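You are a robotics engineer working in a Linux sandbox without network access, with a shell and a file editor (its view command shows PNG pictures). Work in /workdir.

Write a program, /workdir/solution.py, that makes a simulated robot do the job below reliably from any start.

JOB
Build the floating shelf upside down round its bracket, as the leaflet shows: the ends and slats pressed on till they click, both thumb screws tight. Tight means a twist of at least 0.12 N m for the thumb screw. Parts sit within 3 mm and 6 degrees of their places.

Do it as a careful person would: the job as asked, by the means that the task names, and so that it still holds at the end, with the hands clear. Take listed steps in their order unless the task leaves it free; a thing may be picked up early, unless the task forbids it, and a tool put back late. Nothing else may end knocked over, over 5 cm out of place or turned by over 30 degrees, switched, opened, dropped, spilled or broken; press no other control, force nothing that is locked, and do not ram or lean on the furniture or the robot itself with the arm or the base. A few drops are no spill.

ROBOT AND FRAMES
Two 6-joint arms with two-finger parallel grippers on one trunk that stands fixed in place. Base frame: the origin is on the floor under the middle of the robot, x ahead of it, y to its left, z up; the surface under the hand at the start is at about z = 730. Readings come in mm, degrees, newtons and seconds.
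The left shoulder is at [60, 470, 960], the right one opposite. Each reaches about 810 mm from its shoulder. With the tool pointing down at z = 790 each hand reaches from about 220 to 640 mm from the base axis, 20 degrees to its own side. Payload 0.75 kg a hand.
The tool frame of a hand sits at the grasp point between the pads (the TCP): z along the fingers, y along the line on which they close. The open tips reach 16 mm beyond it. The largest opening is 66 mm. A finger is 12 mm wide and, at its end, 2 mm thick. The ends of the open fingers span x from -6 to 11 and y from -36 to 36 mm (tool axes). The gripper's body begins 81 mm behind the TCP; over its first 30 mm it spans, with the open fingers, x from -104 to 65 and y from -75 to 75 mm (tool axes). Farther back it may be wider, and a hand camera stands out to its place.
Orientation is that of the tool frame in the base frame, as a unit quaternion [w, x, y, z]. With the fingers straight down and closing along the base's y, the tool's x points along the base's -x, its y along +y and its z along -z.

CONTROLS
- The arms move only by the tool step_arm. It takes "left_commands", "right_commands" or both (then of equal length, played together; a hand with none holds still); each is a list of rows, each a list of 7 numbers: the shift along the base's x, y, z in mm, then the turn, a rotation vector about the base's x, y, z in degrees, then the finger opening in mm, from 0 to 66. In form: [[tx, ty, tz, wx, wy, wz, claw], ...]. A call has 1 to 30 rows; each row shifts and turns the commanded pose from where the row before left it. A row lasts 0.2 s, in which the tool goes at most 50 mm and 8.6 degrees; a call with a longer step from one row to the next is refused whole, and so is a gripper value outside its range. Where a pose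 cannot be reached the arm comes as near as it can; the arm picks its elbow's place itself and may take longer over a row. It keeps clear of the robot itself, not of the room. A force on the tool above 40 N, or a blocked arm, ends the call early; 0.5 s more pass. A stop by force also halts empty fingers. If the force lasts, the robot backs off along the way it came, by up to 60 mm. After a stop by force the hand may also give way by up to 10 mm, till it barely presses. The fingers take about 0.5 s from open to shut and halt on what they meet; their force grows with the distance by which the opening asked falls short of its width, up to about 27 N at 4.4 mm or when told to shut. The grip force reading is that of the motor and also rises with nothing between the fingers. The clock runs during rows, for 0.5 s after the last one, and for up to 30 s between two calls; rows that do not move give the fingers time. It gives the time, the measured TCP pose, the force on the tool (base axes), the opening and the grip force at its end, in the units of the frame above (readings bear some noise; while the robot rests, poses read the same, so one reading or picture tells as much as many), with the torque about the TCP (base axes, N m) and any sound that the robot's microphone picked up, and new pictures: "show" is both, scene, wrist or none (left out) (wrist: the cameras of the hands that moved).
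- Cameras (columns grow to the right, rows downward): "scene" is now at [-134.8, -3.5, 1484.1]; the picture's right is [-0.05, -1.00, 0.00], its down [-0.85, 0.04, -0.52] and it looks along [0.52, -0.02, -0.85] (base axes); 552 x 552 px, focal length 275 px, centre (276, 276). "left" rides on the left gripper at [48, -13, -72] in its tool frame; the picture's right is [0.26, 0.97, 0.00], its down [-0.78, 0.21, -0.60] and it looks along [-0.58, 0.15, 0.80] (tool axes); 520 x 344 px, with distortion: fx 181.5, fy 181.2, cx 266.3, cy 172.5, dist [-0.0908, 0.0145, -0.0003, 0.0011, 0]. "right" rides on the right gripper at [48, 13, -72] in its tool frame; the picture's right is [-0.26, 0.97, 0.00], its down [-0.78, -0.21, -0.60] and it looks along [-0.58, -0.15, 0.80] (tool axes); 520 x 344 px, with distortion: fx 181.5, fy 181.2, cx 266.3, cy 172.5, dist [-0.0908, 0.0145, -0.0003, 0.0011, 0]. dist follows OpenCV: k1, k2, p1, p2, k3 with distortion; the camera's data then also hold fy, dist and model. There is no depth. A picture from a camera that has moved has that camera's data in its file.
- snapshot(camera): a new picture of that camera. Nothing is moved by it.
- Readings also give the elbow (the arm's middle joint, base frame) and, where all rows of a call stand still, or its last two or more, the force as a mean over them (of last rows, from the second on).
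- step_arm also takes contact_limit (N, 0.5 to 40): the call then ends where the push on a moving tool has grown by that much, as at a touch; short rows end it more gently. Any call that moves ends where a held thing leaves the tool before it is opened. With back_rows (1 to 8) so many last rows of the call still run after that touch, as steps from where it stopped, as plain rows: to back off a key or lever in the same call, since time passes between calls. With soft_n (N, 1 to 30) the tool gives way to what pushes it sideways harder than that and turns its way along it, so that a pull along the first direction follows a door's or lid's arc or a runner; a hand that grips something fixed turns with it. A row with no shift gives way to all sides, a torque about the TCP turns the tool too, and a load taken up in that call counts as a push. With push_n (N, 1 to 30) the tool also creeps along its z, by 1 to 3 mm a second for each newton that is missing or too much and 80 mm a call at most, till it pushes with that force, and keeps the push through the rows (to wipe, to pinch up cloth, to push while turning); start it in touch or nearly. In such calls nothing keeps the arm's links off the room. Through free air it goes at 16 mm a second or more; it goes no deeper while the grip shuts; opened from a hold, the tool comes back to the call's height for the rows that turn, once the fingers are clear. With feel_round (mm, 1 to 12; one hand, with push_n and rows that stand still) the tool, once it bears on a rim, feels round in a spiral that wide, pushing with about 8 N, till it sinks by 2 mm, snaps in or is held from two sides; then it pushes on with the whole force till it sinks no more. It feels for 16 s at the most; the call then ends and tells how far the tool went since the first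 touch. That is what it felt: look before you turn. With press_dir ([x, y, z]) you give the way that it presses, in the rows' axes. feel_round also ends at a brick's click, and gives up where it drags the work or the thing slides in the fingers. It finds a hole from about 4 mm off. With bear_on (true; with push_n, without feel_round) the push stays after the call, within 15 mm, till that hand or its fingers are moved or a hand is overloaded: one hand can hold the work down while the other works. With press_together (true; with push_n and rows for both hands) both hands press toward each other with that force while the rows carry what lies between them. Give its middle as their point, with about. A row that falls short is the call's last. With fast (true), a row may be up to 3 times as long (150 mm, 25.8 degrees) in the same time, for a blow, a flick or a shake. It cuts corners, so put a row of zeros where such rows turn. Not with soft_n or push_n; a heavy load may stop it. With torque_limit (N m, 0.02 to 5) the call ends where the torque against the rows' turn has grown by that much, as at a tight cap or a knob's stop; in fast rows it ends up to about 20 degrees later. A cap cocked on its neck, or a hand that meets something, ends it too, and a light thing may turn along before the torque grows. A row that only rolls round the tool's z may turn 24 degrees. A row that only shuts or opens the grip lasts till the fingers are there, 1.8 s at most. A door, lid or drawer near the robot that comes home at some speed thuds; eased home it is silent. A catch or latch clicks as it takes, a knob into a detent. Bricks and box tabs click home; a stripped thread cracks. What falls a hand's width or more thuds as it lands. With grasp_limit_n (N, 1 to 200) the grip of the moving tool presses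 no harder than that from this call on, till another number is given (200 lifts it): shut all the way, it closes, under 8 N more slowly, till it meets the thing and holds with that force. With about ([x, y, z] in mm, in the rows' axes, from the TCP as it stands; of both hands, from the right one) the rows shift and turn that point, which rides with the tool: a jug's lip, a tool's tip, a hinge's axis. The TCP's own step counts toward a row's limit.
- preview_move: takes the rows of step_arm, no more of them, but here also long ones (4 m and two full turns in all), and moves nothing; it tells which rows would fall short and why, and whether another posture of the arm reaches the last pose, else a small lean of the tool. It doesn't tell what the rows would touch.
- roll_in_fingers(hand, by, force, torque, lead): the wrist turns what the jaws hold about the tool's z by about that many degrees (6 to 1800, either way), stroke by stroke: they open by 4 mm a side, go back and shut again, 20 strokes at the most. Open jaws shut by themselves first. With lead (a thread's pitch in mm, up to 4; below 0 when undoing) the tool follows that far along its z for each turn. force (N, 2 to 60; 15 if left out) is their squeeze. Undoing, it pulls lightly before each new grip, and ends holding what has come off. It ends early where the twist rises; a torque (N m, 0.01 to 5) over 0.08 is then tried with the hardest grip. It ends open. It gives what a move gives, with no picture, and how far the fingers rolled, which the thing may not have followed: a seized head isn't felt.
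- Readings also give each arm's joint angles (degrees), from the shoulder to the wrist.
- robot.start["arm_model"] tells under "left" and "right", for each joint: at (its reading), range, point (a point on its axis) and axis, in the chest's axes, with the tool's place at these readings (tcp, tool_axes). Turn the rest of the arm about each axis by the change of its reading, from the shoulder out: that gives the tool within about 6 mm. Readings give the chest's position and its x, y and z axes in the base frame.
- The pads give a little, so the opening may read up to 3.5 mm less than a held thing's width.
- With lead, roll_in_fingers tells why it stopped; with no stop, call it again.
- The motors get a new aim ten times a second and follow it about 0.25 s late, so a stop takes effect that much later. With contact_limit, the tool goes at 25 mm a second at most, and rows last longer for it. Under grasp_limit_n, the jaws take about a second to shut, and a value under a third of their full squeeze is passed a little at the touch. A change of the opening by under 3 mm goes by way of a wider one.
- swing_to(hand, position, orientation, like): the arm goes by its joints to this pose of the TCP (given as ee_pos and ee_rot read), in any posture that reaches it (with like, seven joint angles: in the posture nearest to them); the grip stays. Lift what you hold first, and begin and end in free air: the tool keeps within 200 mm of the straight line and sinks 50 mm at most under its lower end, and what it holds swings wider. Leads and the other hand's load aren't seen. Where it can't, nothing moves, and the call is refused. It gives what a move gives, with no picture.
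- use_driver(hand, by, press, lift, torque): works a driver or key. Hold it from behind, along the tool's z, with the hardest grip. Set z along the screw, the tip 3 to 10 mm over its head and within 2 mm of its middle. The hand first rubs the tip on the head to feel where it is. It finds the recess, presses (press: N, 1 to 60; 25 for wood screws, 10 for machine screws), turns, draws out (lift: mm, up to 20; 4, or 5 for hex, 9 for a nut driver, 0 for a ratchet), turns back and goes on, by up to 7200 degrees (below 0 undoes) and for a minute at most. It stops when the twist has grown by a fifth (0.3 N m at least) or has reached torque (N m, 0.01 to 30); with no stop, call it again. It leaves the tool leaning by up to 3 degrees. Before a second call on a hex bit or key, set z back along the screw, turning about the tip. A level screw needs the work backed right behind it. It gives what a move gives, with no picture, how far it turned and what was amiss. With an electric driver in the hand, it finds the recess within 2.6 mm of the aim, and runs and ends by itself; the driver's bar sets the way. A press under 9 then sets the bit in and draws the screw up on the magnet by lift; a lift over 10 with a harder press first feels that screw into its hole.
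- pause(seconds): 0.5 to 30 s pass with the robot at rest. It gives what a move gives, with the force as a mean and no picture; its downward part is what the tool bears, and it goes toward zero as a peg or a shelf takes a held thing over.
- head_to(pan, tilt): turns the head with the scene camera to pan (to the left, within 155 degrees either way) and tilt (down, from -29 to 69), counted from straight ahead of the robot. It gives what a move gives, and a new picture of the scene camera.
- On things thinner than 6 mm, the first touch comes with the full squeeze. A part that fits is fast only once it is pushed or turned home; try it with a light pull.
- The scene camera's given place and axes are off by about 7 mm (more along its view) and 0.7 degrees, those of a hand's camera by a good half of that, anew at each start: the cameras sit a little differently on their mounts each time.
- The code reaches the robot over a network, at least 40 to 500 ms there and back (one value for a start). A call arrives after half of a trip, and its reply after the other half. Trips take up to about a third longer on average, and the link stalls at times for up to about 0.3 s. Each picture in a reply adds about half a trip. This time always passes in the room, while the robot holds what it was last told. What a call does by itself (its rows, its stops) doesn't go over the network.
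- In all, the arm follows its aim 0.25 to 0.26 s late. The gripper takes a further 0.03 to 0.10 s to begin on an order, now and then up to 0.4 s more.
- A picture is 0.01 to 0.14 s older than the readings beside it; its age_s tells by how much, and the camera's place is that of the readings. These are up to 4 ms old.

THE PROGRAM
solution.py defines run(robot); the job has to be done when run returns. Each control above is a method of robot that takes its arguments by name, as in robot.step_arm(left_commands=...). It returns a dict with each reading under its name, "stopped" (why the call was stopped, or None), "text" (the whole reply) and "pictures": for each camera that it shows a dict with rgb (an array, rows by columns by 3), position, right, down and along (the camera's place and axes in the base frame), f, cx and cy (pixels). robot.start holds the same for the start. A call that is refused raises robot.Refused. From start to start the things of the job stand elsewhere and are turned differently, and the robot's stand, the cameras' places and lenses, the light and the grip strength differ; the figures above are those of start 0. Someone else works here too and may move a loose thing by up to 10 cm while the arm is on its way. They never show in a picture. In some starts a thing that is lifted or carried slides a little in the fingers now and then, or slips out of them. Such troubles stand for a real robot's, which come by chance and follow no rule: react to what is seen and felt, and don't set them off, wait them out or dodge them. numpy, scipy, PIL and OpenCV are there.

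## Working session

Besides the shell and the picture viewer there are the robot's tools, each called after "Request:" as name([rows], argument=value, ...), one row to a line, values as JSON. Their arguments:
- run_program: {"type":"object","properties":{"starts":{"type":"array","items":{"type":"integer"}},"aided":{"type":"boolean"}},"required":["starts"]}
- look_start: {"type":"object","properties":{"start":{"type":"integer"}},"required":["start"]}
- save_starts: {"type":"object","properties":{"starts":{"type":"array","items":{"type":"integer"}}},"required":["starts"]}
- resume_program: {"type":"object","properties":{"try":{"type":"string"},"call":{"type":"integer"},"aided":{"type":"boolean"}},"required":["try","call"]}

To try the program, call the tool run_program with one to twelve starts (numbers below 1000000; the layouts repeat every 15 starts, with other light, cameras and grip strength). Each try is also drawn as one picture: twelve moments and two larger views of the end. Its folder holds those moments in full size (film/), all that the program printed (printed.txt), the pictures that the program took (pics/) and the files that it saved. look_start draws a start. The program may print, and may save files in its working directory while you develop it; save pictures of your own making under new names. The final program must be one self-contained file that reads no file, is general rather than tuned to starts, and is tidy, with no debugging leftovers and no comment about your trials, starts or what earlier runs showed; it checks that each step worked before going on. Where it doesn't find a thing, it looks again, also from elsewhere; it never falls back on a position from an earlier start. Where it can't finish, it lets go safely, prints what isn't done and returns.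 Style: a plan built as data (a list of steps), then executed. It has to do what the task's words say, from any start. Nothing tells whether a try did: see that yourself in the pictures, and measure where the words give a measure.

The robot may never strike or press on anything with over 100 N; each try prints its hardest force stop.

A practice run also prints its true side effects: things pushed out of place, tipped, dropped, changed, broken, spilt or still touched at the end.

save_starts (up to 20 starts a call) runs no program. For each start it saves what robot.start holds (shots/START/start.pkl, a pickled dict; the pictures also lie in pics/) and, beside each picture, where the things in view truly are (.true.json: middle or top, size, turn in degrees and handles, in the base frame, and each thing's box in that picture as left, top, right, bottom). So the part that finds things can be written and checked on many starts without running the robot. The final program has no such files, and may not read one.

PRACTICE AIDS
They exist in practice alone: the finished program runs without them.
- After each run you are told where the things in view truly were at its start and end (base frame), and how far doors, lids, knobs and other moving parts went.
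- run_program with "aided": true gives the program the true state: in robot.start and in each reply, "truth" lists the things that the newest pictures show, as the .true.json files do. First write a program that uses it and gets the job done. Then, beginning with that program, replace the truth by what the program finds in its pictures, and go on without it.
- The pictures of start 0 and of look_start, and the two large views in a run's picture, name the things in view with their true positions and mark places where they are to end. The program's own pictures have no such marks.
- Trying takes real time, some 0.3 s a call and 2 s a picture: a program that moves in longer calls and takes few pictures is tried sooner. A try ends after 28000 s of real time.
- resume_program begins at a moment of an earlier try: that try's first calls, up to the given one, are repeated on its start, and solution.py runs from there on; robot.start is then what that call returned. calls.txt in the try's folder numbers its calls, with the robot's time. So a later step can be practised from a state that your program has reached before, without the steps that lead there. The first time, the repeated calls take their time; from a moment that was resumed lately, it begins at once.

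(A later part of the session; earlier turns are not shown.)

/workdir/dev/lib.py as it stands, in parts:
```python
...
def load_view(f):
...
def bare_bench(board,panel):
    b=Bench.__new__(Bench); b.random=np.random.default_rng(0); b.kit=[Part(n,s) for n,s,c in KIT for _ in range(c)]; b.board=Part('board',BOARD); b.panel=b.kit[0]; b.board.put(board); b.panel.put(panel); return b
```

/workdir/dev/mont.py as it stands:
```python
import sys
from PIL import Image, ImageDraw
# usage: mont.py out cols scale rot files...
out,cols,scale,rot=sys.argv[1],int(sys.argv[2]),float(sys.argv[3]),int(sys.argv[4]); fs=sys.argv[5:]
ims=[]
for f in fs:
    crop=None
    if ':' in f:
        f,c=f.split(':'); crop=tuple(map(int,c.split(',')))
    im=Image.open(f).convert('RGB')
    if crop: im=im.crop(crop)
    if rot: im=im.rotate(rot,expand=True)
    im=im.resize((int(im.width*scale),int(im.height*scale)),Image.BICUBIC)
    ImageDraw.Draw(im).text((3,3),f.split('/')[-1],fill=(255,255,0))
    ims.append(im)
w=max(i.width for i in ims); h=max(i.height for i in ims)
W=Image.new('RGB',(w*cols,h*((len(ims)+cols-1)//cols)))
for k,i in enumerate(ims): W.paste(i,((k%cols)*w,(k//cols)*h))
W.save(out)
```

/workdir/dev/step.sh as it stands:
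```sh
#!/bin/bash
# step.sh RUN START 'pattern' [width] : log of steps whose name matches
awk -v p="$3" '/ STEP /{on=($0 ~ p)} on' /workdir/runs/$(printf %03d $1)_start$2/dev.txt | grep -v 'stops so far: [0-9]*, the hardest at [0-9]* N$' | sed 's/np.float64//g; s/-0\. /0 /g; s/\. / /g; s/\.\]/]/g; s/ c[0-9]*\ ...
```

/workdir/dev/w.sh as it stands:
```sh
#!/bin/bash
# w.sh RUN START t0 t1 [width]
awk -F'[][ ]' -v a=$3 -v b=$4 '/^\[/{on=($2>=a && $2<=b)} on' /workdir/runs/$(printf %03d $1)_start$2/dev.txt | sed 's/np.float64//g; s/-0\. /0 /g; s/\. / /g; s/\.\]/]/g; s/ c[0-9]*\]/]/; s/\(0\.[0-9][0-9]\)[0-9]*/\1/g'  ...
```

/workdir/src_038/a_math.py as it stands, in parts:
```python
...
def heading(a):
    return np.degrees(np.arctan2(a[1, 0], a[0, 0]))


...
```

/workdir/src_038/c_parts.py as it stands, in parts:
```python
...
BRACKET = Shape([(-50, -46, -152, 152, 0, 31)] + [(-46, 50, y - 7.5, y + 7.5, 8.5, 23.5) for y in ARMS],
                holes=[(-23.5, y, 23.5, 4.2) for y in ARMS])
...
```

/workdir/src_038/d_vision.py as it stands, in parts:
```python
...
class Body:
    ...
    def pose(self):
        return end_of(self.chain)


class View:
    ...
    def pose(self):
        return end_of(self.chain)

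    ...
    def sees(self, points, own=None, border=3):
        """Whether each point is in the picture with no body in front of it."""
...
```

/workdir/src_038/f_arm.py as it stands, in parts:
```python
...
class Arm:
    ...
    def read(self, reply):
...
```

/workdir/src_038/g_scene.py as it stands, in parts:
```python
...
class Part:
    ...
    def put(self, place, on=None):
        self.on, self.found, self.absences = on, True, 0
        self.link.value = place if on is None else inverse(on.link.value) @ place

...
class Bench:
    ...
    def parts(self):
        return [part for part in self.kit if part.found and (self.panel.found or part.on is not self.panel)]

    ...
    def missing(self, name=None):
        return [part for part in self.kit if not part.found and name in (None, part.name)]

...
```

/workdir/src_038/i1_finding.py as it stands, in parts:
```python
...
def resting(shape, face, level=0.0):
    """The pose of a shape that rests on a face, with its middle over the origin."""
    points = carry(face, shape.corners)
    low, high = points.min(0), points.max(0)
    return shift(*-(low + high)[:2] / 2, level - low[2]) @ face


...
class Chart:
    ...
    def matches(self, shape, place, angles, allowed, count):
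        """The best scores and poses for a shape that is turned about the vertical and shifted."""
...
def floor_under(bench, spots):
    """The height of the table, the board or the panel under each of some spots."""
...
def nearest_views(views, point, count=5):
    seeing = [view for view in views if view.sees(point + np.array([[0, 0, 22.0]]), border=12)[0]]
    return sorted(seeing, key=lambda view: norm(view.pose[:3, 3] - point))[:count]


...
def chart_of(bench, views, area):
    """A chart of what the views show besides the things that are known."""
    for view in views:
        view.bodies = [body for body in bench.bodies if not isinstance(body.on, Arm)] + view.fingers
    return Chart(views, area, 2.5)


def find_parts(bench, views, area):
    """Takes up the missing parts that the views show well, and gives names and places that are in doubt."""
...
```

```bash
cd /workdir; cat dev/det.py; dev/w.sh 38 0 44 190 120 | grep -v 'look [0-9][0-9]'; dev/w.sh 38 10 44 160 120 | grep -v 'look [0-9][0-9]';  dev/w.sh 38 12 44 160 120 | grep -v 'look [0-9][0-9]'
```

```text
exec(open('/workdir/dev/lib.py').read())
SC={}
_say=say
def say(*a):
    if a[0]=='found': SC[tuple(a[3])]=a[2]
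    _say(*a)
for run in [r for a in sys.argv[1:] if a[0]!='-' for r in sorted(glob.glob(f'runs/03[67]_start{a}'))]:
    views=[load_view(f) for f in sorted(glob.glob(run+'/v0*.pkl'))]
    th=truths([v.d for v in views]); last=views[-1]; bench=bare_bench(last.d['board'],last.parts[0].pose)
    bx,by=bench.board.pose[:2,3]; t=time.process_time()
    doubts=find_parts(bench,views[6:],(bx-250,bx+260,by-440,by+470))
    tb=[x for x in th if 'board' in x['name']][0]; G=shift(*tb['centre'][:2],739)@turn(Z,tb['yaw']+90)@inverse(bench.board.pose)
    out=[]
    for x in th:
        nm=[n for n,*_ in KIT[1:] if n in x['name']]
        if not nm: continue
        if 'screw' in nm[0]:
            d=[k for k,(n,p) in enumerate(d for d in doubts if 'screw' in d[0]) if norm(carry(G,p)[:2]-x['centre'][:2])<20]; out.append('S%s'%d); continue
        c=[p for p in bench.parts if p.name==nm[0]]
        p=min(c,key=lambda p:norm(carry(G,p.middle)-x['centre']),default=None)
        if p is None: out.append('%s MISSING'%nm[0]); continue
        e=norm(carry(G,p.middle)-x['centre']); tl=tilt(p.pose)
        bad=e>4.5 or abs(tl-x['tilt'])>8
        out.append(('%s%.2f'%(nm[0][0],SC[tuple(p.middle)]))+(' [BAD e%.0f t%.0f/%d %s]'%(e,tl,x['tilt'],x['centre']) if bad else ('/t%.0f:%d'%(tl,x['tilt']) if x['tilt'] or tl>1 else '')))
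    print(run[9:],'%.0fs'%(time.process_time()-t),*out,[n for n,p in doubts if 'screw' not in n and bench.missing(n)],flush=True)
[48]  look 4 r 0.1s [-12.3 -6.6 -2 -1.1 -1.7 1.1] P0.72/470 B0.39/214 board:0.39/214[-2.1 0.7 0 0 0 -0.1]
[48]  look 5 r 0.1s [0.4 0.6 -0.4 0.1 0 -0.1] P0.67/319 B0.38/287 board:0.38/287[1.9 2 0 0 0 -0.2]
[48]  look 6 r 0.1s [-0.3 1.9 -0.6 -0.2 -0.2 0] P0.86/314 B0.41/314 board:0.41/314[0.1 -1.7 0 0 0 -0.2]
[48] STEP find the parts
[51]  look 7 r 0.1s [-0.1 0.3 -0.4 -0.1 -0.2 0.1] P0.84/291 B0.39/325 
[54]  look 8 r 0.1s [0.6 2.4 0.7 -0.2 0.1 0.2] P0.88/239 B0.55/362 
[57]  look 9 r 0.6s [-1.1 -1.7 -1.2 0.2 0 0.1] P0.89/43 B0.44/368 
[86] found drilled slat 0.97 [432.84 -289.83 754] 0.00
[86] found plain slat 0.85 [431.29 -380.89 754] 0.00
[86] found spar 0.61 [439.01 173.55 755] 0.00
[86] found end 0.84 [481.91 302.64 757.25] 0.00
[86] found rib 0.80 [368.53 304.21 757.5] 0.00
[86] found end 0.79 [475.15 262.66 757.25] 0.00
[86] found rib 0.64 [319.39 257.08 757.5] 0.00
[86] found rib 0.57 [426.84 203.32 757.5] 0.00
[121] screw [428.66 -24.02 760] [((0.81), 0), ((0.81), 1), ((0.8), 1), ((0.79), 3), ((0.78), 3), ((0.77), 8)]
[145] screw [453.66 355.98 766] [((0.68), 2), ((0.68), 4), ((0.68), 3), ((0.67), 2), ((0.66), 5), ((0.66), 3)]
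[145] TROUBLE find the parts not found: bracket 
[150] STEP find the parts
[188] found bracket 0.80 [333.2 -40.43 754.5] 0.00
[188] STEP slide the panel within reach of both hands
[188] targets [8.1 8 7.9 7.9 7.9 7.7 7.5 7.4 7.4 7.5 7.8 8.1 8.5 9 10.9 11.4 11.9 12 12.1]
[188] LEG thumb screw 3.52 left Stop [5 -3 36 -43 -160 -6] [585.24 250 743] 119.21
[45]  look 4 r 0.2s [12.4 7 -6.2 1.2 -1.4 3.8] P0.67/457 B0.31/266 board:0.31/266[-1.9 -0.6 0 0 0 -0]
[45]  look 5 r 0.1s [0.3 -0.1 0.3 0.2 0 0.1] P0.63/264 B0.38/262 board:0.38/262[0.2 -0.2 0 0 0 -0]
[45]  look 6 r 0.1s [-1.5 0.6 -0.2 -0.1 0 -0.1] P0.82/287 B0.44/362 board:0.44/362[-2.2 6.1 0 0 0 0.4]
[45] STEP find the parts
[47]  look 7 r 0.1s [0.8 -0.4 -1.3 0 0.1 -0.3] P0.80/282 B0.41/310 
[50]  look 8 r 0.1s [1.4 -1.6 0 0.1 0.1 0.1] P0.85/225 B0.36/354 
[52]  look 9 r 0.1s [-0.3 -0.7 0.2 0.1 0.1 -0.1] P0.79/41 B0.34/363 
[79] found drilled slat 0.91 [464.96 -262.81 754] 0.00
[79] found bracket 0.81 [431.17 -19.38 750.51] 4.90
[79] found plain slat 0.73 [464.08 -353.77 754] 0.00
[79] found spar 0.63 [465.33 200.89 755] 0.00
[79] found rib 0.83 [368.25 352.51 757.5] 0.00
[79] found end 0.78 [480.07 239.7 757.25] 0.00
[79] found end 0.75 [504.52 331.72 757.25] 0.00
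[79] found rib 0.72 [339.21 170.8 757.5] 0.00
[79] found rib 0.72 [360.06 256.68 757.5] 0.00
[116] screw [317.93 132.24 766] [((0.78), 6), ((0.77), 7), ((0.77), 7), ((0.77), 7), ((0.76), 10), ((0.76), 7)]
[156] screw [680.43 357.24 742] [((0.55), 176), ((0.42), 126), ((0.42), 123), ((0.38), 101), ((0.38), 104), ((0.38), 121
[156] STEP slide the panel within reach of both hands
[156] targets [16.3 16.8 17.4 18.5 19.6 20.1 54.5 54.4 54.5 54.7 55 55.2 57 57.5 58.1 60.5 61.5 62.5 97.5]
[156] LEG bracket 6.46 right Stop [-48 -24 27 127 127 0] [361.55 -43.66 739] -0.02
[45]  look 4 r 0.1s [11.5 18.3 -1 -0.6 1 0.8] P0.70/436 B0.35/274 board:0.35/274[-2.3 -3.6 0 0 0 -0]
[45]  look 5 r 0.1s [0.1 0.8 -0.4 -0.3 0.3 -0.2] P0.69/289 B0.43/257 board:0.43/257[3.8 4.2 0 0 0 -0.2]
[45]  look 6 r 0.1s [-0.3 -0.4 0 0.2 0.2 0] P0.83/262 B0.39/397 board:0.39/397[-1 -0.2 0 0 0 -0.1]
[45] STEP find the parts
[47]  look 7 r 0.1s [0.3 0.2 0.3 0.1 0 -0.1] P0.79/287 B0.42/313 
[49]  look 8 r 0.1s [-0.7 1 0.1 0.1 0.1 0.2] P0.85/196 B0.46/365 
[52]  look 9 r 0.1s [-1 -0.5 -0.6 0 0 0.1] P0.75/20 B0.38/361 
[78] found drilled slat 1.00 [454.1 -301.33 754] 0.00
[78] found bracket 0.84 [357.09 -50.26 754.5] 0.00
[78] found plain slat 0.82 [452.14 -391.37 754] 0.00
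[78] found spar 0.71 [464.82 162.41 755] 0.00
[78] found rib 0.78 [366.24 267.74 757.5] 0.00
[78] found end 0.78 [508.71 291.29 757.25] 0.00
[78] found end 0.78 [507.16 231.17 757.25] 0.00
[78] found rib 0.77 [371.54 315.44 757.5] 0.00
[78] found rib 0.60 [361.02 220.58 757.5] 0.00
[118] screw [632.77 -547.3 736] [((0.38), 167), ((0.36), 118), ((0.3), 105), ((0.22), 88), ((0.2), 95), ((0.16), 88)]
[138] screw [570.27 335.2 766] [((0.75), 3), ((0.75), 3), ((0.74), 3), ((0.73), 3), ((0.73), 9), ((0.72), 4)]
[156] screw [495.27 345.2 766] [((0.7), 1), ((0.69), 4), ((0.68), 3), ((0.68), 3), ((0.68), 4), ((0.66), 4)]
[156] STEP slide the panel within reach of both hands
[156] targets [13.8 13 12.6 12.4 12.4 12.2 12.1 12 12 12.2 12.5 13 13.4 13.9 16 16.7 17.5 17.7 18.1]
```

```bash
cd /workdir; python dev/mont.py pics/a.png 4 0.45 0 runs/038_start9/v0{07,08,09,10,11,12,13,14,15,16,17,18}.jpg
```

```text
(no output)
```

View /workdir/pics/a.png

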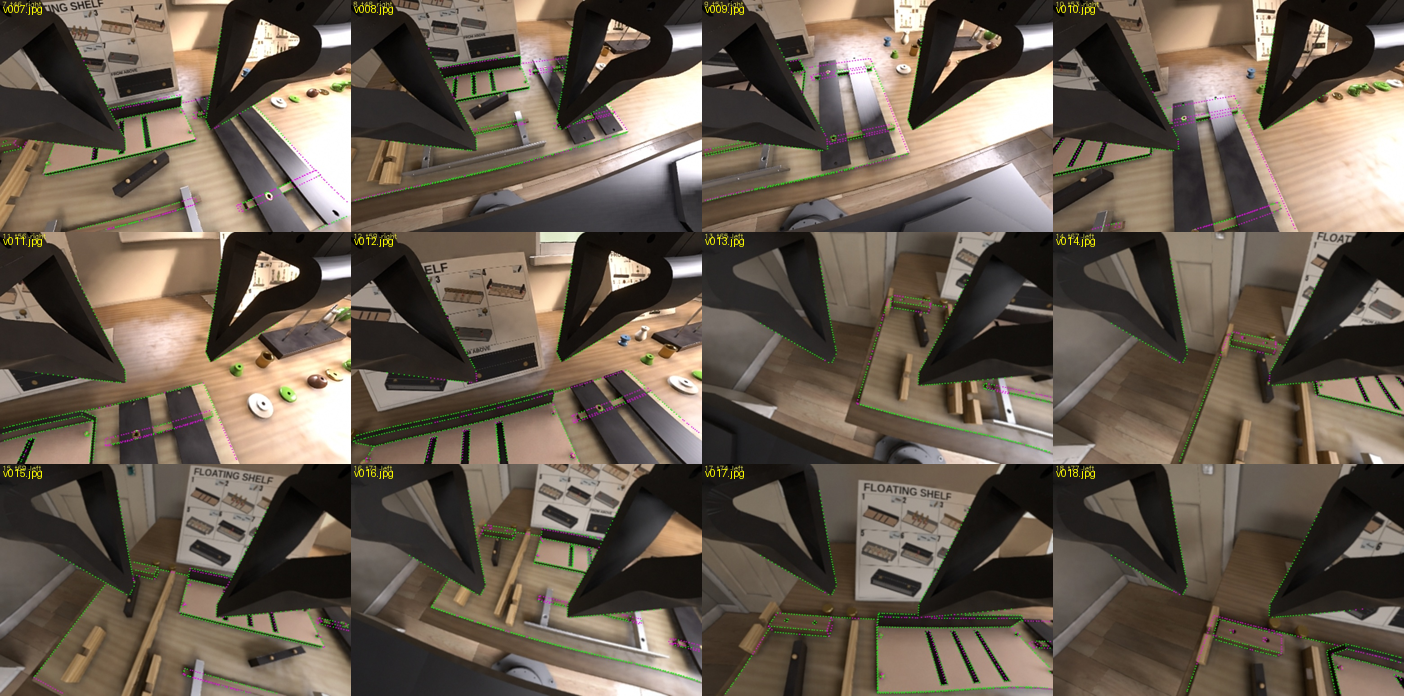

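```bash
cd /workdir; cat > dev/det2.py <<'E'
exec(open('/workdir/dev/lib.py').read())
# det2.py RUN START first last [-v]: replays find_parts on these views, parts known as in the last one
a=[int(x) for x in sys.argv[1:] if x[0]!='-']; run=f'runs/{a[0]:03d}_start{a[1]}'
views=[load_view(f'{run}/v{n:03d}.pkl') for n in range(a[2],a[3]+1)]; last=views[-1]
bench=bare_bench(last.d['board'],last.parts[0].pose)
for p in last.parts[1:]: bench.missing(p.name)[0].put(p.pose)
bx,by=bench.board.pose[:2,3]; t=time.process_time()
d=find_parts(bench,views,(bx-250,bx+260,by-440,by+470)); print(time.process_time()-t,[(n,p.round()) for n,p in d if bench.missing(n)])
E
export OMP_NUM_THREADS=1 OPENBLAS_NUM_THREADS=1; python dev/det2.py 38 0 7 18 -v | grep -i 'bracket\|array' | cut -c1-400 & python dev/det2.py 38 9 7 18 -v | grep -v 'slat\|bracket' | cut -c1-600; wait
```

```text
    bracket 0.27 [334.71 179.73 754.5 ] 0.38 0.38 0.0 0.24 0.0
13.873486067 [('thumb screw', array([427., -25., 766.])), ('thumb screw', array([455., 357., 766.])), ('thumb screw', array([ 665., -173.,  760.])), ('thumb screw', array([690., -55., 760.])), ('thumb screw', array([ 682., -173.,  742.])), ('thumb screw', array([ 305., -295.,  796.]))]
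    spar 0.38 [278.72 -92.95 755.  ] 0.47 0.42 0.0 0.43 0.0
    spar 0.35 [427.41 125.14 755.  ] 0.52 0.61 0.0 0.52 0.0
    spar 0.35 [279.1  -65.65 755.  ] 0.46 0.45 0.0 0.4 0.0
    spar 0.33 [ 205.83 -322.42  746.  ] 0.56 0.52 0.0 0.47 0.0
    found spar 0.52 [427.41 125.14 755.  ] 0.0
    rib 0.42 [312.95  92.98 757.5 ] 0.61 0.65 0.0 0.65 0.0
    rib 0.41 [325.66 225.14 757.5 ] 0.45 0.64 0.0 0.56 0.0
    rib 0.3 [ 203.54 -216.24  748.5 ] 0.34 0.37 0.0 0.25 0.0
    rib 0.29 [315.22 107.71 745.  ] 0.42 0.4 0.19 0.11 90.0
    rib 0.29 [559.94 303.34 757.5 ] 0.53 0.52 0.0 0.42 0.0
    rib 0.29 [329.03 233.96 745.  ] 0.3 0.36 0.4 -0.18 90.0
    rib 0.28 [233.23 277.94 736.  ] 0.37 0.45 0.18 0.11 90.0
    rib 0.28 [ 405.95 -114.39  757.5 ] 0.37 0.49 0.51 -0.2 0.0
    end 0.48 [ 415.67 -136.6   757.25] 0.81 0.81 0.0 0.89 0.0
    end 0.33 [228.58 270.13 737.  ] 0.28 0.4 0.01 0.26 90.0
    end 0.31 [477.98 201.81 757.25] 0.47 0.69 0.0 0.49 0.0
    end 0.31 [199.78 205.07 737.  ] 0.43 0.39 0.37 -0.05 90.0
    end 0.3 [ 222.43 -209.68  737.  ] 0.43 0.45 0.2 0.14 90.0
    end 0.29 [ 222.89 -164.37  737.  ] 0.44 0.46 0.08 0.26 90.0
    found end 0.89 [ 415.67 -136.6   757.25] 0.0
    found rib 0.65 [312.95  92.98 757.5 ] 0.0
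    found rib 0.56 [325.66 225.14 757.5 ] 0.0
14.686466636 [('end', array([478., 202., 757.])), ('rib', array([560., 303., 758.])), ('end', array([229., 270., 737.])), ('end', array([ 223., -164.,  737.])), ('rib', array([ 204., -216.,  748.])), ('thumb screw', array([612., 190., 760.])), ('thumb screw', array([604., 135., 760.])), ('thumb screw', array([ 584., -525.,  802.])), ('thumb screw', array([ 687., -238.,  760.])), ('thumb screw', array([ 682., -118.,  760.])), ('thumb screw', array([589., 205., 802.]))]
```

```bash
cd /workdir; python dev/mont.py pics/a.png 4 0.45 0 runs/038_start0/v0{07,08,09,15,16,17}.jpg runs/038_start9/v0{19,20,21,22,23,24}.jpg; dev/w.sh 38 9 77 275 60 | cut -c1-22 | tr '\n' ' '
```

```text
[77]  look 18 l 0.1s [ [77] found drilled sla [77] found bracket 0.8 [77] found plain slat  [77] found spar 0.52 [ [77] found end 0.85 [4 [77] found rib 0.65 [3 [77] found rib 0.55 [3 [99]  look 19 l 0.1s [ [103]  look 20 l 0.2s  [111]  look 21 l 0.1s  [111] found end 0.77 [ [118]  look 22 l 0.1s  [123]  look 23 l 0.1s  [130]  look 24 l 0.1s  [135]  look 25 l 0.2s  [140]  look 26 l 0.1s  [148]  look 27 l 0.1s  [152]  look 28 l 0.1s  [157]  look 29 l 0.1s  [165]  look 30 l 0.1s  [172]  look 31 l 0.1s  [177]  look 32 l 0.1s  [185]  look 33 l 0.1s  [195]  look 34 r 0.1s  [200]  look 35 r 0.1s  [204]  look 36 r 0.1s  [218]  look 37 l 0.1s  [222]  look 38 l 0.1s  [230]  look 39 l 0.1s  [230] screw [608 132.6 [240]  look 40 r 0.1s  [245]  look 41 r 0.1s  [253]  look 42 r 0.1s  [253] screw [608 -577. [263]  look 43 l 0.1s  [266]  look 44 l 0.1s  [273]  look 45 l 0.2s  [273] screw [610.5 187 [273] TROUBLE find the 
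```

View /workdir/pics/a.png

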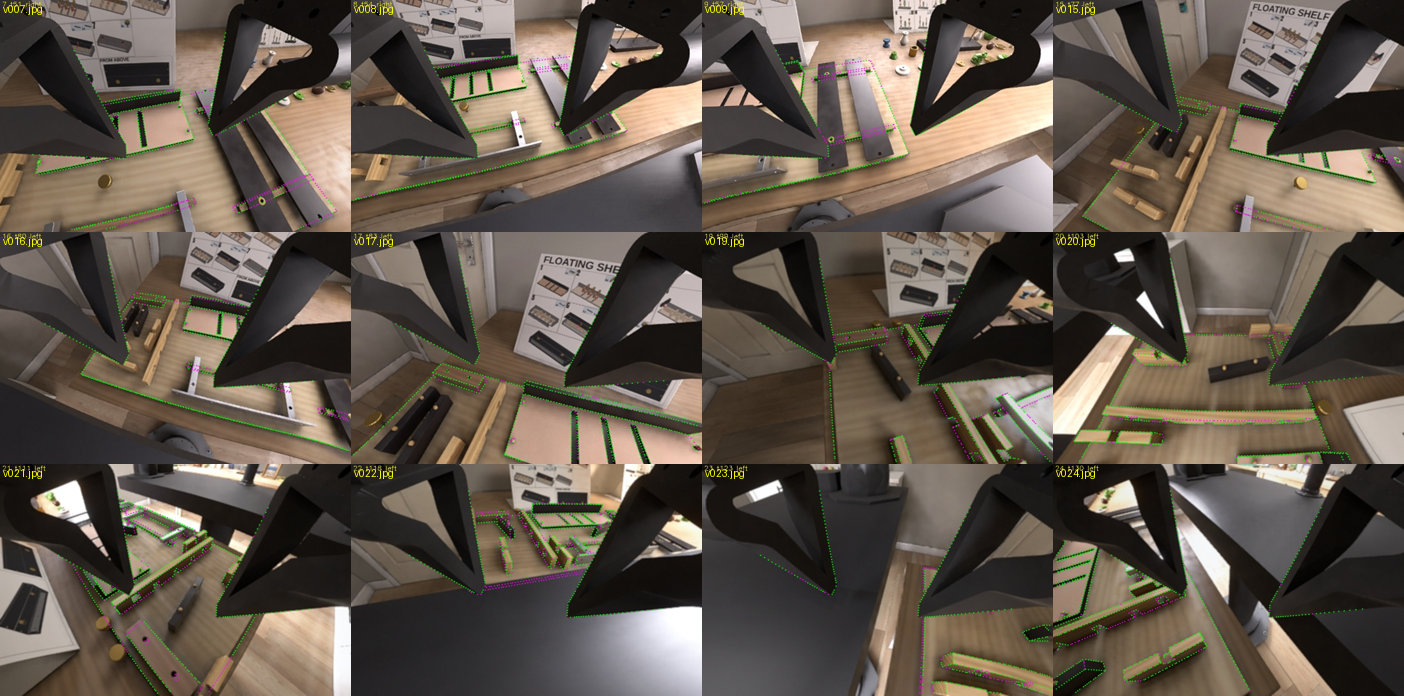

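```bash
cd /workdir; cat > /tmp/a.py <<'E'
exec(open('/workdir/dev/lib.py').read())
run='runs/038_start0'
views=[load_view(f'{run}/v{n:03d}.pkl') for n in range(7,19)]; last=views[-1]
bench=bare_bench(last.d['board'],last.parts[0].pose)
bx,by=bench.board.pose[:2,3]
chart=chart_of(bench,views,(bx-250,bx+260,by-440,by+470)); floor=floor_under(bench,chart.grid)
for face,level in RESTS[BRACKET]:
    for m,p in chart.matches(BRACKET,resting(BRACKET,face,level),range(0,360,2),abs(floor-level)<1,3): print(level,m,p[:3,3],heading(p),len(nearest_views(views,p[:3,3]+(0,0,15))))
for v in views: print(v.pose[:3,3],v.sees(np.array([[333,-40,776.]]),border=12))
E
python /tmp/a.py
```

```text
739.0 0.47143945 [334.69 -40.49 739.  ] 0.0 0
739.0 0.27193224 [332.19 -25.49 739.  ] -1.9999999999423699 0
739.0 0.26511586 [332.19 179.51 739.  ] 1.9999999999999767 4
739.0 0.4485337 [331.19 -40.45 735.07] -1.9999999999423699 0
739.0 0.25475344 [331.19 -25.49 735.07] 0.0 0
739.0 0.24487688 [331.19 179.48 735.07] 1.999999999999977 4
730.0 0.19513899 [233.69  22.01 726.07] 0.0 2
730.0 0.18928626 [ 429.69 -451.98  726.07] -89.99999999991839 3
730.0 0.1869534 [ 469.69 -451.98  726.07] -89.99999999991839 3
[ 389.83 -131.16 1006.66] [False]
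[ 207.34 -122.4  1026.29] [False]
[ 209.01 -344.4   999.13] [False]
[ 342.54 -347.88  978.51] [False]
[ 507.33 -353.76 1000.36] [False]
[ 481.55 -146.14  987.99] [False]
[ 249.76  310.7  1014.11] [False]
[336.77 298.68 994.6 ] [False]
[ 339.82  112.29 1017.01] [False]
[ 229.63   94.39 1037.88] [False]
[450.28 107.77 993.09] [False]
[503.11 309.73 987.71] [False]
```

```bash
cd /workdir; dev/step.sh 38 10 'thumb screw' 170 | grep -v ' look \|grip\|torque grew' | head -75
```

```text
[1122] STEP put the right thumb screw in
[1122] LEG thumb screw 8.35 right Passing [2 3 38 90 -156 -0] [445.7 -149.35 787] -179.68
[1163] at thumb screw [-0.51 0.62 0.32 -0.18 0.01 0.42]
[1186] at thumb screw [-0.48 -0.3 -0.4 0.12 0.15 0.22]
[1207] hover [0 0 3] [-2.87 -1.25 1.92]
[1209]  bear [0 0] 1.50 [-1 0 -0.2 0.2 -0.2 -0.2] t(457,-135,802)y130t4 t(329,146,754)y-98t0
[1211]  bear [0.35 -0.61] 1.50 [-0.9 -0.3 -3.7 0.1 -0.3 -0.2] t(457,-136,799)y130t1 t(329,146,754)y-98t0
[1216]  bear (0, 0) 1 [0.8 0.6 -14.2 -0.3 0.2 0.1] t(458,-136,789)y130t0 t(329,146,754)y-98t0
[1221] FINAL thumb screw [-0.07 -0.07 4.01 0.53 -1.07 0] high 4.24 ((0.83), 37)
[1221] STEP tighten the right thumb screw
[1232] depth 13.04 ((0.71), 41) s(458,-136,789)y130t0 s(329,146,754)y-98t0 p(490,-26,763)y-90t0
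[1235] depth 13.30 ((0.77), 47) s(458,-136,789)y130t0 s(329,146,754)y-98t0 p(490,-26,763)y-90t0
[1248] stroke False 159.26 [-0.14 0.06 0.04] 21.10
[1253] depth 14.24 ((0.74), 49) s(458,-137,788)y172t0 s(329,146,754)y-98t0 p(490,-26,763)y-90t0
[1264] stroke False 159.42 [0.03 0.16 0.02] 21.30
[1269] depth 15.20 ((0.73), 50) s(457,-138,787)y-146t0 s(329,146,754)y-98t0 p(489,-28,763)y-90t0
[1275] stroke False 159.45 [-0.07 0.22 0.01] 20.70
[1281] depth 15.97 ((0.77), 49) s(457,-139,786)y-105t0 s(329,146,754)y-98t0 p(489,-29,763)y-90t0
[1287] stroke False 159.86 [-0.03 0.21 -0.01] 21.00
[1293] depth 16.80 ((0.75), 48) s(456,-139,785)y-63t0 s(329,146,754)y-98t0 p(488,-29,763)y-90t0
[1303] stroke False 159.64 [0.13 0.07 0.03] 21.30
[1308] depth 17.91 ((0.74), 50) s(457,-140,784)y-21t0 s(329,146,754)y-98t0 p(488,-30,763)y-90t0
[1315] stroke False 159.62 [-0.02 0.1 0.06] 21.20
[1320] depth 18.75 ((0.74), 49) s(456,-140,783)y20t0 s(329,146,754)y-98t0 p(488,-30,763)y-90t0
[1331] stroke True -22.81 [0.04 -0.05 -0.23] 21.00
[1334] depth 19.04 ((0.73), 49) s(458,-141,783)y-112t0 s(329,146,754)y-98t0 p(489,-30,763)y-89t0
[1334] depth 19.25 ((0.73), 49) s(458,-141,783)y-112t0 s(329,146,754)y-98t0 p(489,-30,763)y-89t0
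[1349] finish True [-0.06 -0.05 0.25] 21.40
[1355] STEP put the left thumb screw in
[1355] LEG thumb screw 0.84 left Stop [-3 5 36 148 -86 20] [442.18 64.66 787] 0.91
[1375] at thumb screw [0.05 0.13 -0.11 0.01 -0.05 -0.13]
[1390] hover [0 0 3] [0.48 -0.09 3.21]
[1392]  bear [0 0] 1.50 [0.2 0.1 1.2 0.1 0 -0.1] t(457,-141,783)y-115t0 t(457,80,801)y33t4
[1394]  bear [0.35 -0.61] 1.50 [0.3 1.1 0.9 -0.2 -0.2 -0.1] t(457,-141,783)y-115t0 t(457,79,801)y33t2
[1396]  bear [0.6 -1.04] 1.50 [-0.6 0.4 -2.2 0.1 0.3 -0.2] t(457,-141,783)y-115t0 t(456,80,798)y33t2
[1402]  bear (0, 0) 1 [0.6 1.6 -11.8 -0.4 -0.2 0.1] t(457,-141,783)y-115t0 t(457,79,788)y33t0
[1408] FINAL thumb screw [0.09 -0.2 5.24 1 0.84 0] high 5.49 ((0.98), 32)
[1408] STEP tighten the left thumb screw
[1411] depth 13.30 ((0.74), 38) s(457,-141,783)y-115t0 s(457,79,789)y33t0 p(489,-31,763)y-90t0
[1414] depth 14.11 ((0.75), 48) s(457,-141,783)y-115t0 s(457,79,789)y33t0 p(489,-31,763)y-90t0
[1424] stroke False 159.46 [0.25 0.08 0.01] 21.20
[1430] depth 14.72 ((0.78), 48) s(457,-140,783)y-115t0 s(456,80,788)y74t0 p(489,-30,763)y-90t0
[1440] stroke False 159.05 [0.27 0.15 0.02] 21.20
[1446] depth 15.59 ((0.77), 50) s(457,-139,783)y-115t0 s(455,81,787)y117t0 p(488,-28,763)y-89t0
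[1458] stroke False 158.93 [0.27 0.19 0.03] 21.00
[1464] depth 16.24 ((0.74), 50) s(456,-137,783)y-115t0 s(454,83,786)y158t0 p(487,-27,763)y-90t0
[1471] stroke False 159.62 [0.19 -0.12 -0.02] 21.20
[1476] depth 16.93 ((0.74), 51) s(456,-137,783)y-115t0 s(453,83,785)y-160t0 p(486,-27,763)y-89t0
[1483] stroke False 159.26 [0.24 0.21 0.02] 21.30
[1489] depth 18.25 ((0.76), 49) s(455,-137,783)y-115t0 s(451,83,784)y-120t0 p(485,-27,763)y-89t0
[1504] stroke False 158.66 [-0.11 0.07 0.15] 21.00
[1509] depth 19.16 ((0.78), 50) s(455,-136,783)y-115t0 s(451,84,783)y-78t0 p(485,-26,763)y-89t0
[1519] stroke True -4.98 [-0.1 -0.15 -0.15] 20.60
[1522] depth 20.23 ((0.80), 33) s(455,-136,783)y-115t0 s(452,84,783)y150t0 p(485,-26,763)y-89t0
[1522] depth 20.24 ((0.80), 33) s(455,-136,783)y-115t0 s(452,84,783)y150t0 p(485,-26,763)y-89t0
[1536] finish True [-0.01 0.04 0.27] 21.00
[1546] END cpu 186.70
```

```bash
cd /workdir; grep -h 'finish\|FINAL' runs/038_start{0,9}/dev.txt | sed 's/np.float64//; s/\(0\.[0-9][0-9]\)[0-9]*/\1/g' | cut -c1-110; grep -h ' bracket \| slide ' runs/038_start{0,9,10}/dev.txt | grep -v 'look\|STEP\|LEG\|found\|FINAL\| at ' | cut -c1-130
```

```text
[249 c133] FINAL thumb screw [0.11 0.07 -1.44 -0.49 1.3 -0.] high -1.17 ((0.67), 28)
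[396 c210] FINAL rib [-0.4 -0.22 -0.28 -0.22 -0.15 -0.15] high -0.13 ((0.89), 102)
[448 c241] FINAL rib [-0.32 -0.18 0.22 0.09 0.41 -0.21] high 0.57 ((0.72), 146)
[498 c271] FINAL rib [0.28 -0.17 -1.08 0.1 -0.01 -0.04] high -1.06 ((0.77), 122)
[568 c311] FINAL spar [0.77 0.55 -2.04 0.61 -0.3 -0.14] high -1.21 ((0.83), 174)
[681 c368] FINAL end [-0.19 0.24 -0.17 0.18 -0.71 -0.25] high 0.54 ((0.76), 135)
[733 c401] FINAL end [-0.25 0.43 0.04 0.11 0.03 -0.07] high 0.09 ((0.81), 157)
[809 c453] FINAL bracket [0.53 0.01 -1.29 0.12 3.04 0.04] high 1.68 ((0.89), 239)
[860 c484] FINAL plain slat [-0.16 0.13 0.25 -0.01 -0.38 -0.06] high 1.38 ((0.84), 162)
[930 c525] FINAL drilled slat [-0.36 -0.19 1.53 0. 0.1 -0.11] high 1.82 ((0.85), 162)
[1008 c571] FINAL thumb screw [-0.07 0.2 1.56 0.72 -0.36 0.] high 1.71 ((0.78), 51)
[1145 c634] finish True [-0.16 0.07 0.26] 20.80
[1215 c671] FINAL thumb screw [-0.19 0.01 3.63 -0.34 -1.63 0.] high 3.94 ((0.76), 41)
[1367 c753] finish True [0.14 0.09 0.17] 20.50
[435 c229] FINAL rib [0.18 -0.06 -0.76 0.09 0. -0.01] high -0.75 ((0.87), 114)
[554 c294] FINAL rib [0.03 0.28 -0.21 0.02 0.19 -0.16] high -0.05 ((0.70), 110)
[603 c327] FINAL rib [-0.21 -0.15 -0.35 0.08 0.12 0.] high -0.24 ((0.82), 123)
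[677 c374] FINAL spar [-0.82 -0.4 -1.38 -0.49 -0.01 0.42] high -1.32 ((0.81), 148)
[762 c432] FINAL end [-0.26 -0.21 -0.22 0.26 -0.74 -0.32] high 0.53 ((0.83), 138)
[810 c465] FINAL end [0.31 -0.18 -0.17 0.03 0.15 -0.16] high -0.02 ((0.85), 129)
[875 c515] FINAL bracket [0.96 0.09 -1.01 -0.01 1.02 -0.42] high -0.08 ((0.87), 242)
[922 c547] FINAL plain slat [0.32 -0.54 0.4 0.03 -0.24 0.17] high 1.13 ((0.89), 156)
[997 c592] FINAL drilled slat [0.05 -0.03 0.91 0.04 0.03 0.] high 1.03 ((0.74), 152)
[1073 c636] FINAL thumb screw [-0.03 0.03 1.74 -0.08 -0.15 -0.] high 1.77 ((0.97), 32)
[1128 c670] FINAL thumb screw [0. -0.05 1.24 1.04 -0.3 -0.] high 1.45 ((0.86), 44)
[1277 c748] finish True [-0.16 0.07 0.31] 21.50
[1339 c787] FINAL thumb screw [0.06 -0.04 1.82 -0.02 0.71 -0.] high 1.96 ((0.96), 32)
[1500 c875] finish True [-0.25 -0.04 0.29] 21.40
[782 c430] bracket 0 -44.31 b(388,-43,767)y-91t2 p(440,-43,763)y-91t0
[785 c433] slide -30 [-30.03 0.11 2.27 0.42 2.06 -0.13] b(402,-44,766)y-91t2 p(440,-43,763)y-91t0
[789 c435] slide -20 [-21.27 1.35 1.93 0.15 2.33 0.15] b(411,-43,766)y-91t2 p(440,-43,763)y-91t0
[792 c438] slide -10 [-11.07 1.49 1.1 0.15 2.42 0.19] b(421,-43,765)y-91t2 p(440,-43,763)y-91t0
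[795 c441] slide -3 [-3.92 0.74 1.03 0.27 2.34 0.39] b(429,-43,765)y-91t2 p(440,-43,763)y-91t0
[798 c444] slide 0 [-1.16 1.01 1.36 0.09 2.47 0.33] b(432,-43,765)y-91t2 p(440,-43,763)y-91t0
[800 c447] slide 0 [-0.43 0.52 1.22 0.12 2.56 0.1] b(433,-44,765)y-91t2 p(440,-43,763)y-91t0
[854 c494] bracket 0 -43.67 b(389,-64,766)y-91t2 p(441,-65,763)y-91t0
[856 c497] slide -30 [-30.05 0.91 1.78 0.39 1.94 -0.21] b(402,-64,766)y-91t2 p(441,-65,763)y-91t0
[860 c500] slide -20 [-20.99 0.73 1.32 0.28 2.23 0.51] b(412,-64,766)y-91t2 p(441,-65,763)y-91t0
[863 c502] slide -10 [-10.27 1.56 0.82 -0.17 2.42 0.44] b(423,-63,765)y-91t2 p(441,-65,763)y-91t0
[865 c504] slide -3 [-4.91 0.47 0.55 0.16 2.43 -0.31] b(428,-64,765)y-92t2 p(441,-65,763)y-91t0
[867 c506] slide 0 [-1.32 0.81 0.78 0.07 2.62 0.06] b(432,-64,765)y-91t3 p(441,-65,763)y-91t0
[869 c508] slide 0 [-0.2 0.45 0.66 0.07 2.83 0.03] b(433,-64,765)y-91t3 p(441,-65,763)y-91t0
[708 c401] bracket 0 -43.48 b(436,-27,767)y-90t2 p(488,-27,763)y-90t0
[712 c403] slide -30 [-30.89 0.56 2.23 0.35 2.43 0.14] b(450,-28,766)y-90t2 p(488,-27,763)y-90t0
[714 c406] slide -20 [-20.11 1.56 2.3 0.03 1.7 0.13] b(460,-27,766)y-90t2 p(488,-27,763)y-90t0
[717 c409] slide -10 [-11.44 0.72 1.93 0.25 2.26 0.29] b(469,-27,766)y-90t2 p(488,-27,763)y-90t0
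[720 c412] slide -3 [-2.61 0.92 1.38 0.17 2.4 0.32] b(478,-27,765)y-90t2 p(488,-27,763)y-90t0
[723 c415] slide 0 [-1.98 0.76 1.46 0.09 2.67 0.32] b(479,-27,765)y-90t2 p(488,-27,763)y-90t0
[725 c418] slide 0 [-0.55 0.39 1.16 0.04 2.56 0.38] b(481,-28,765)y-90t2 p(488,-27,763)y-90t0
```

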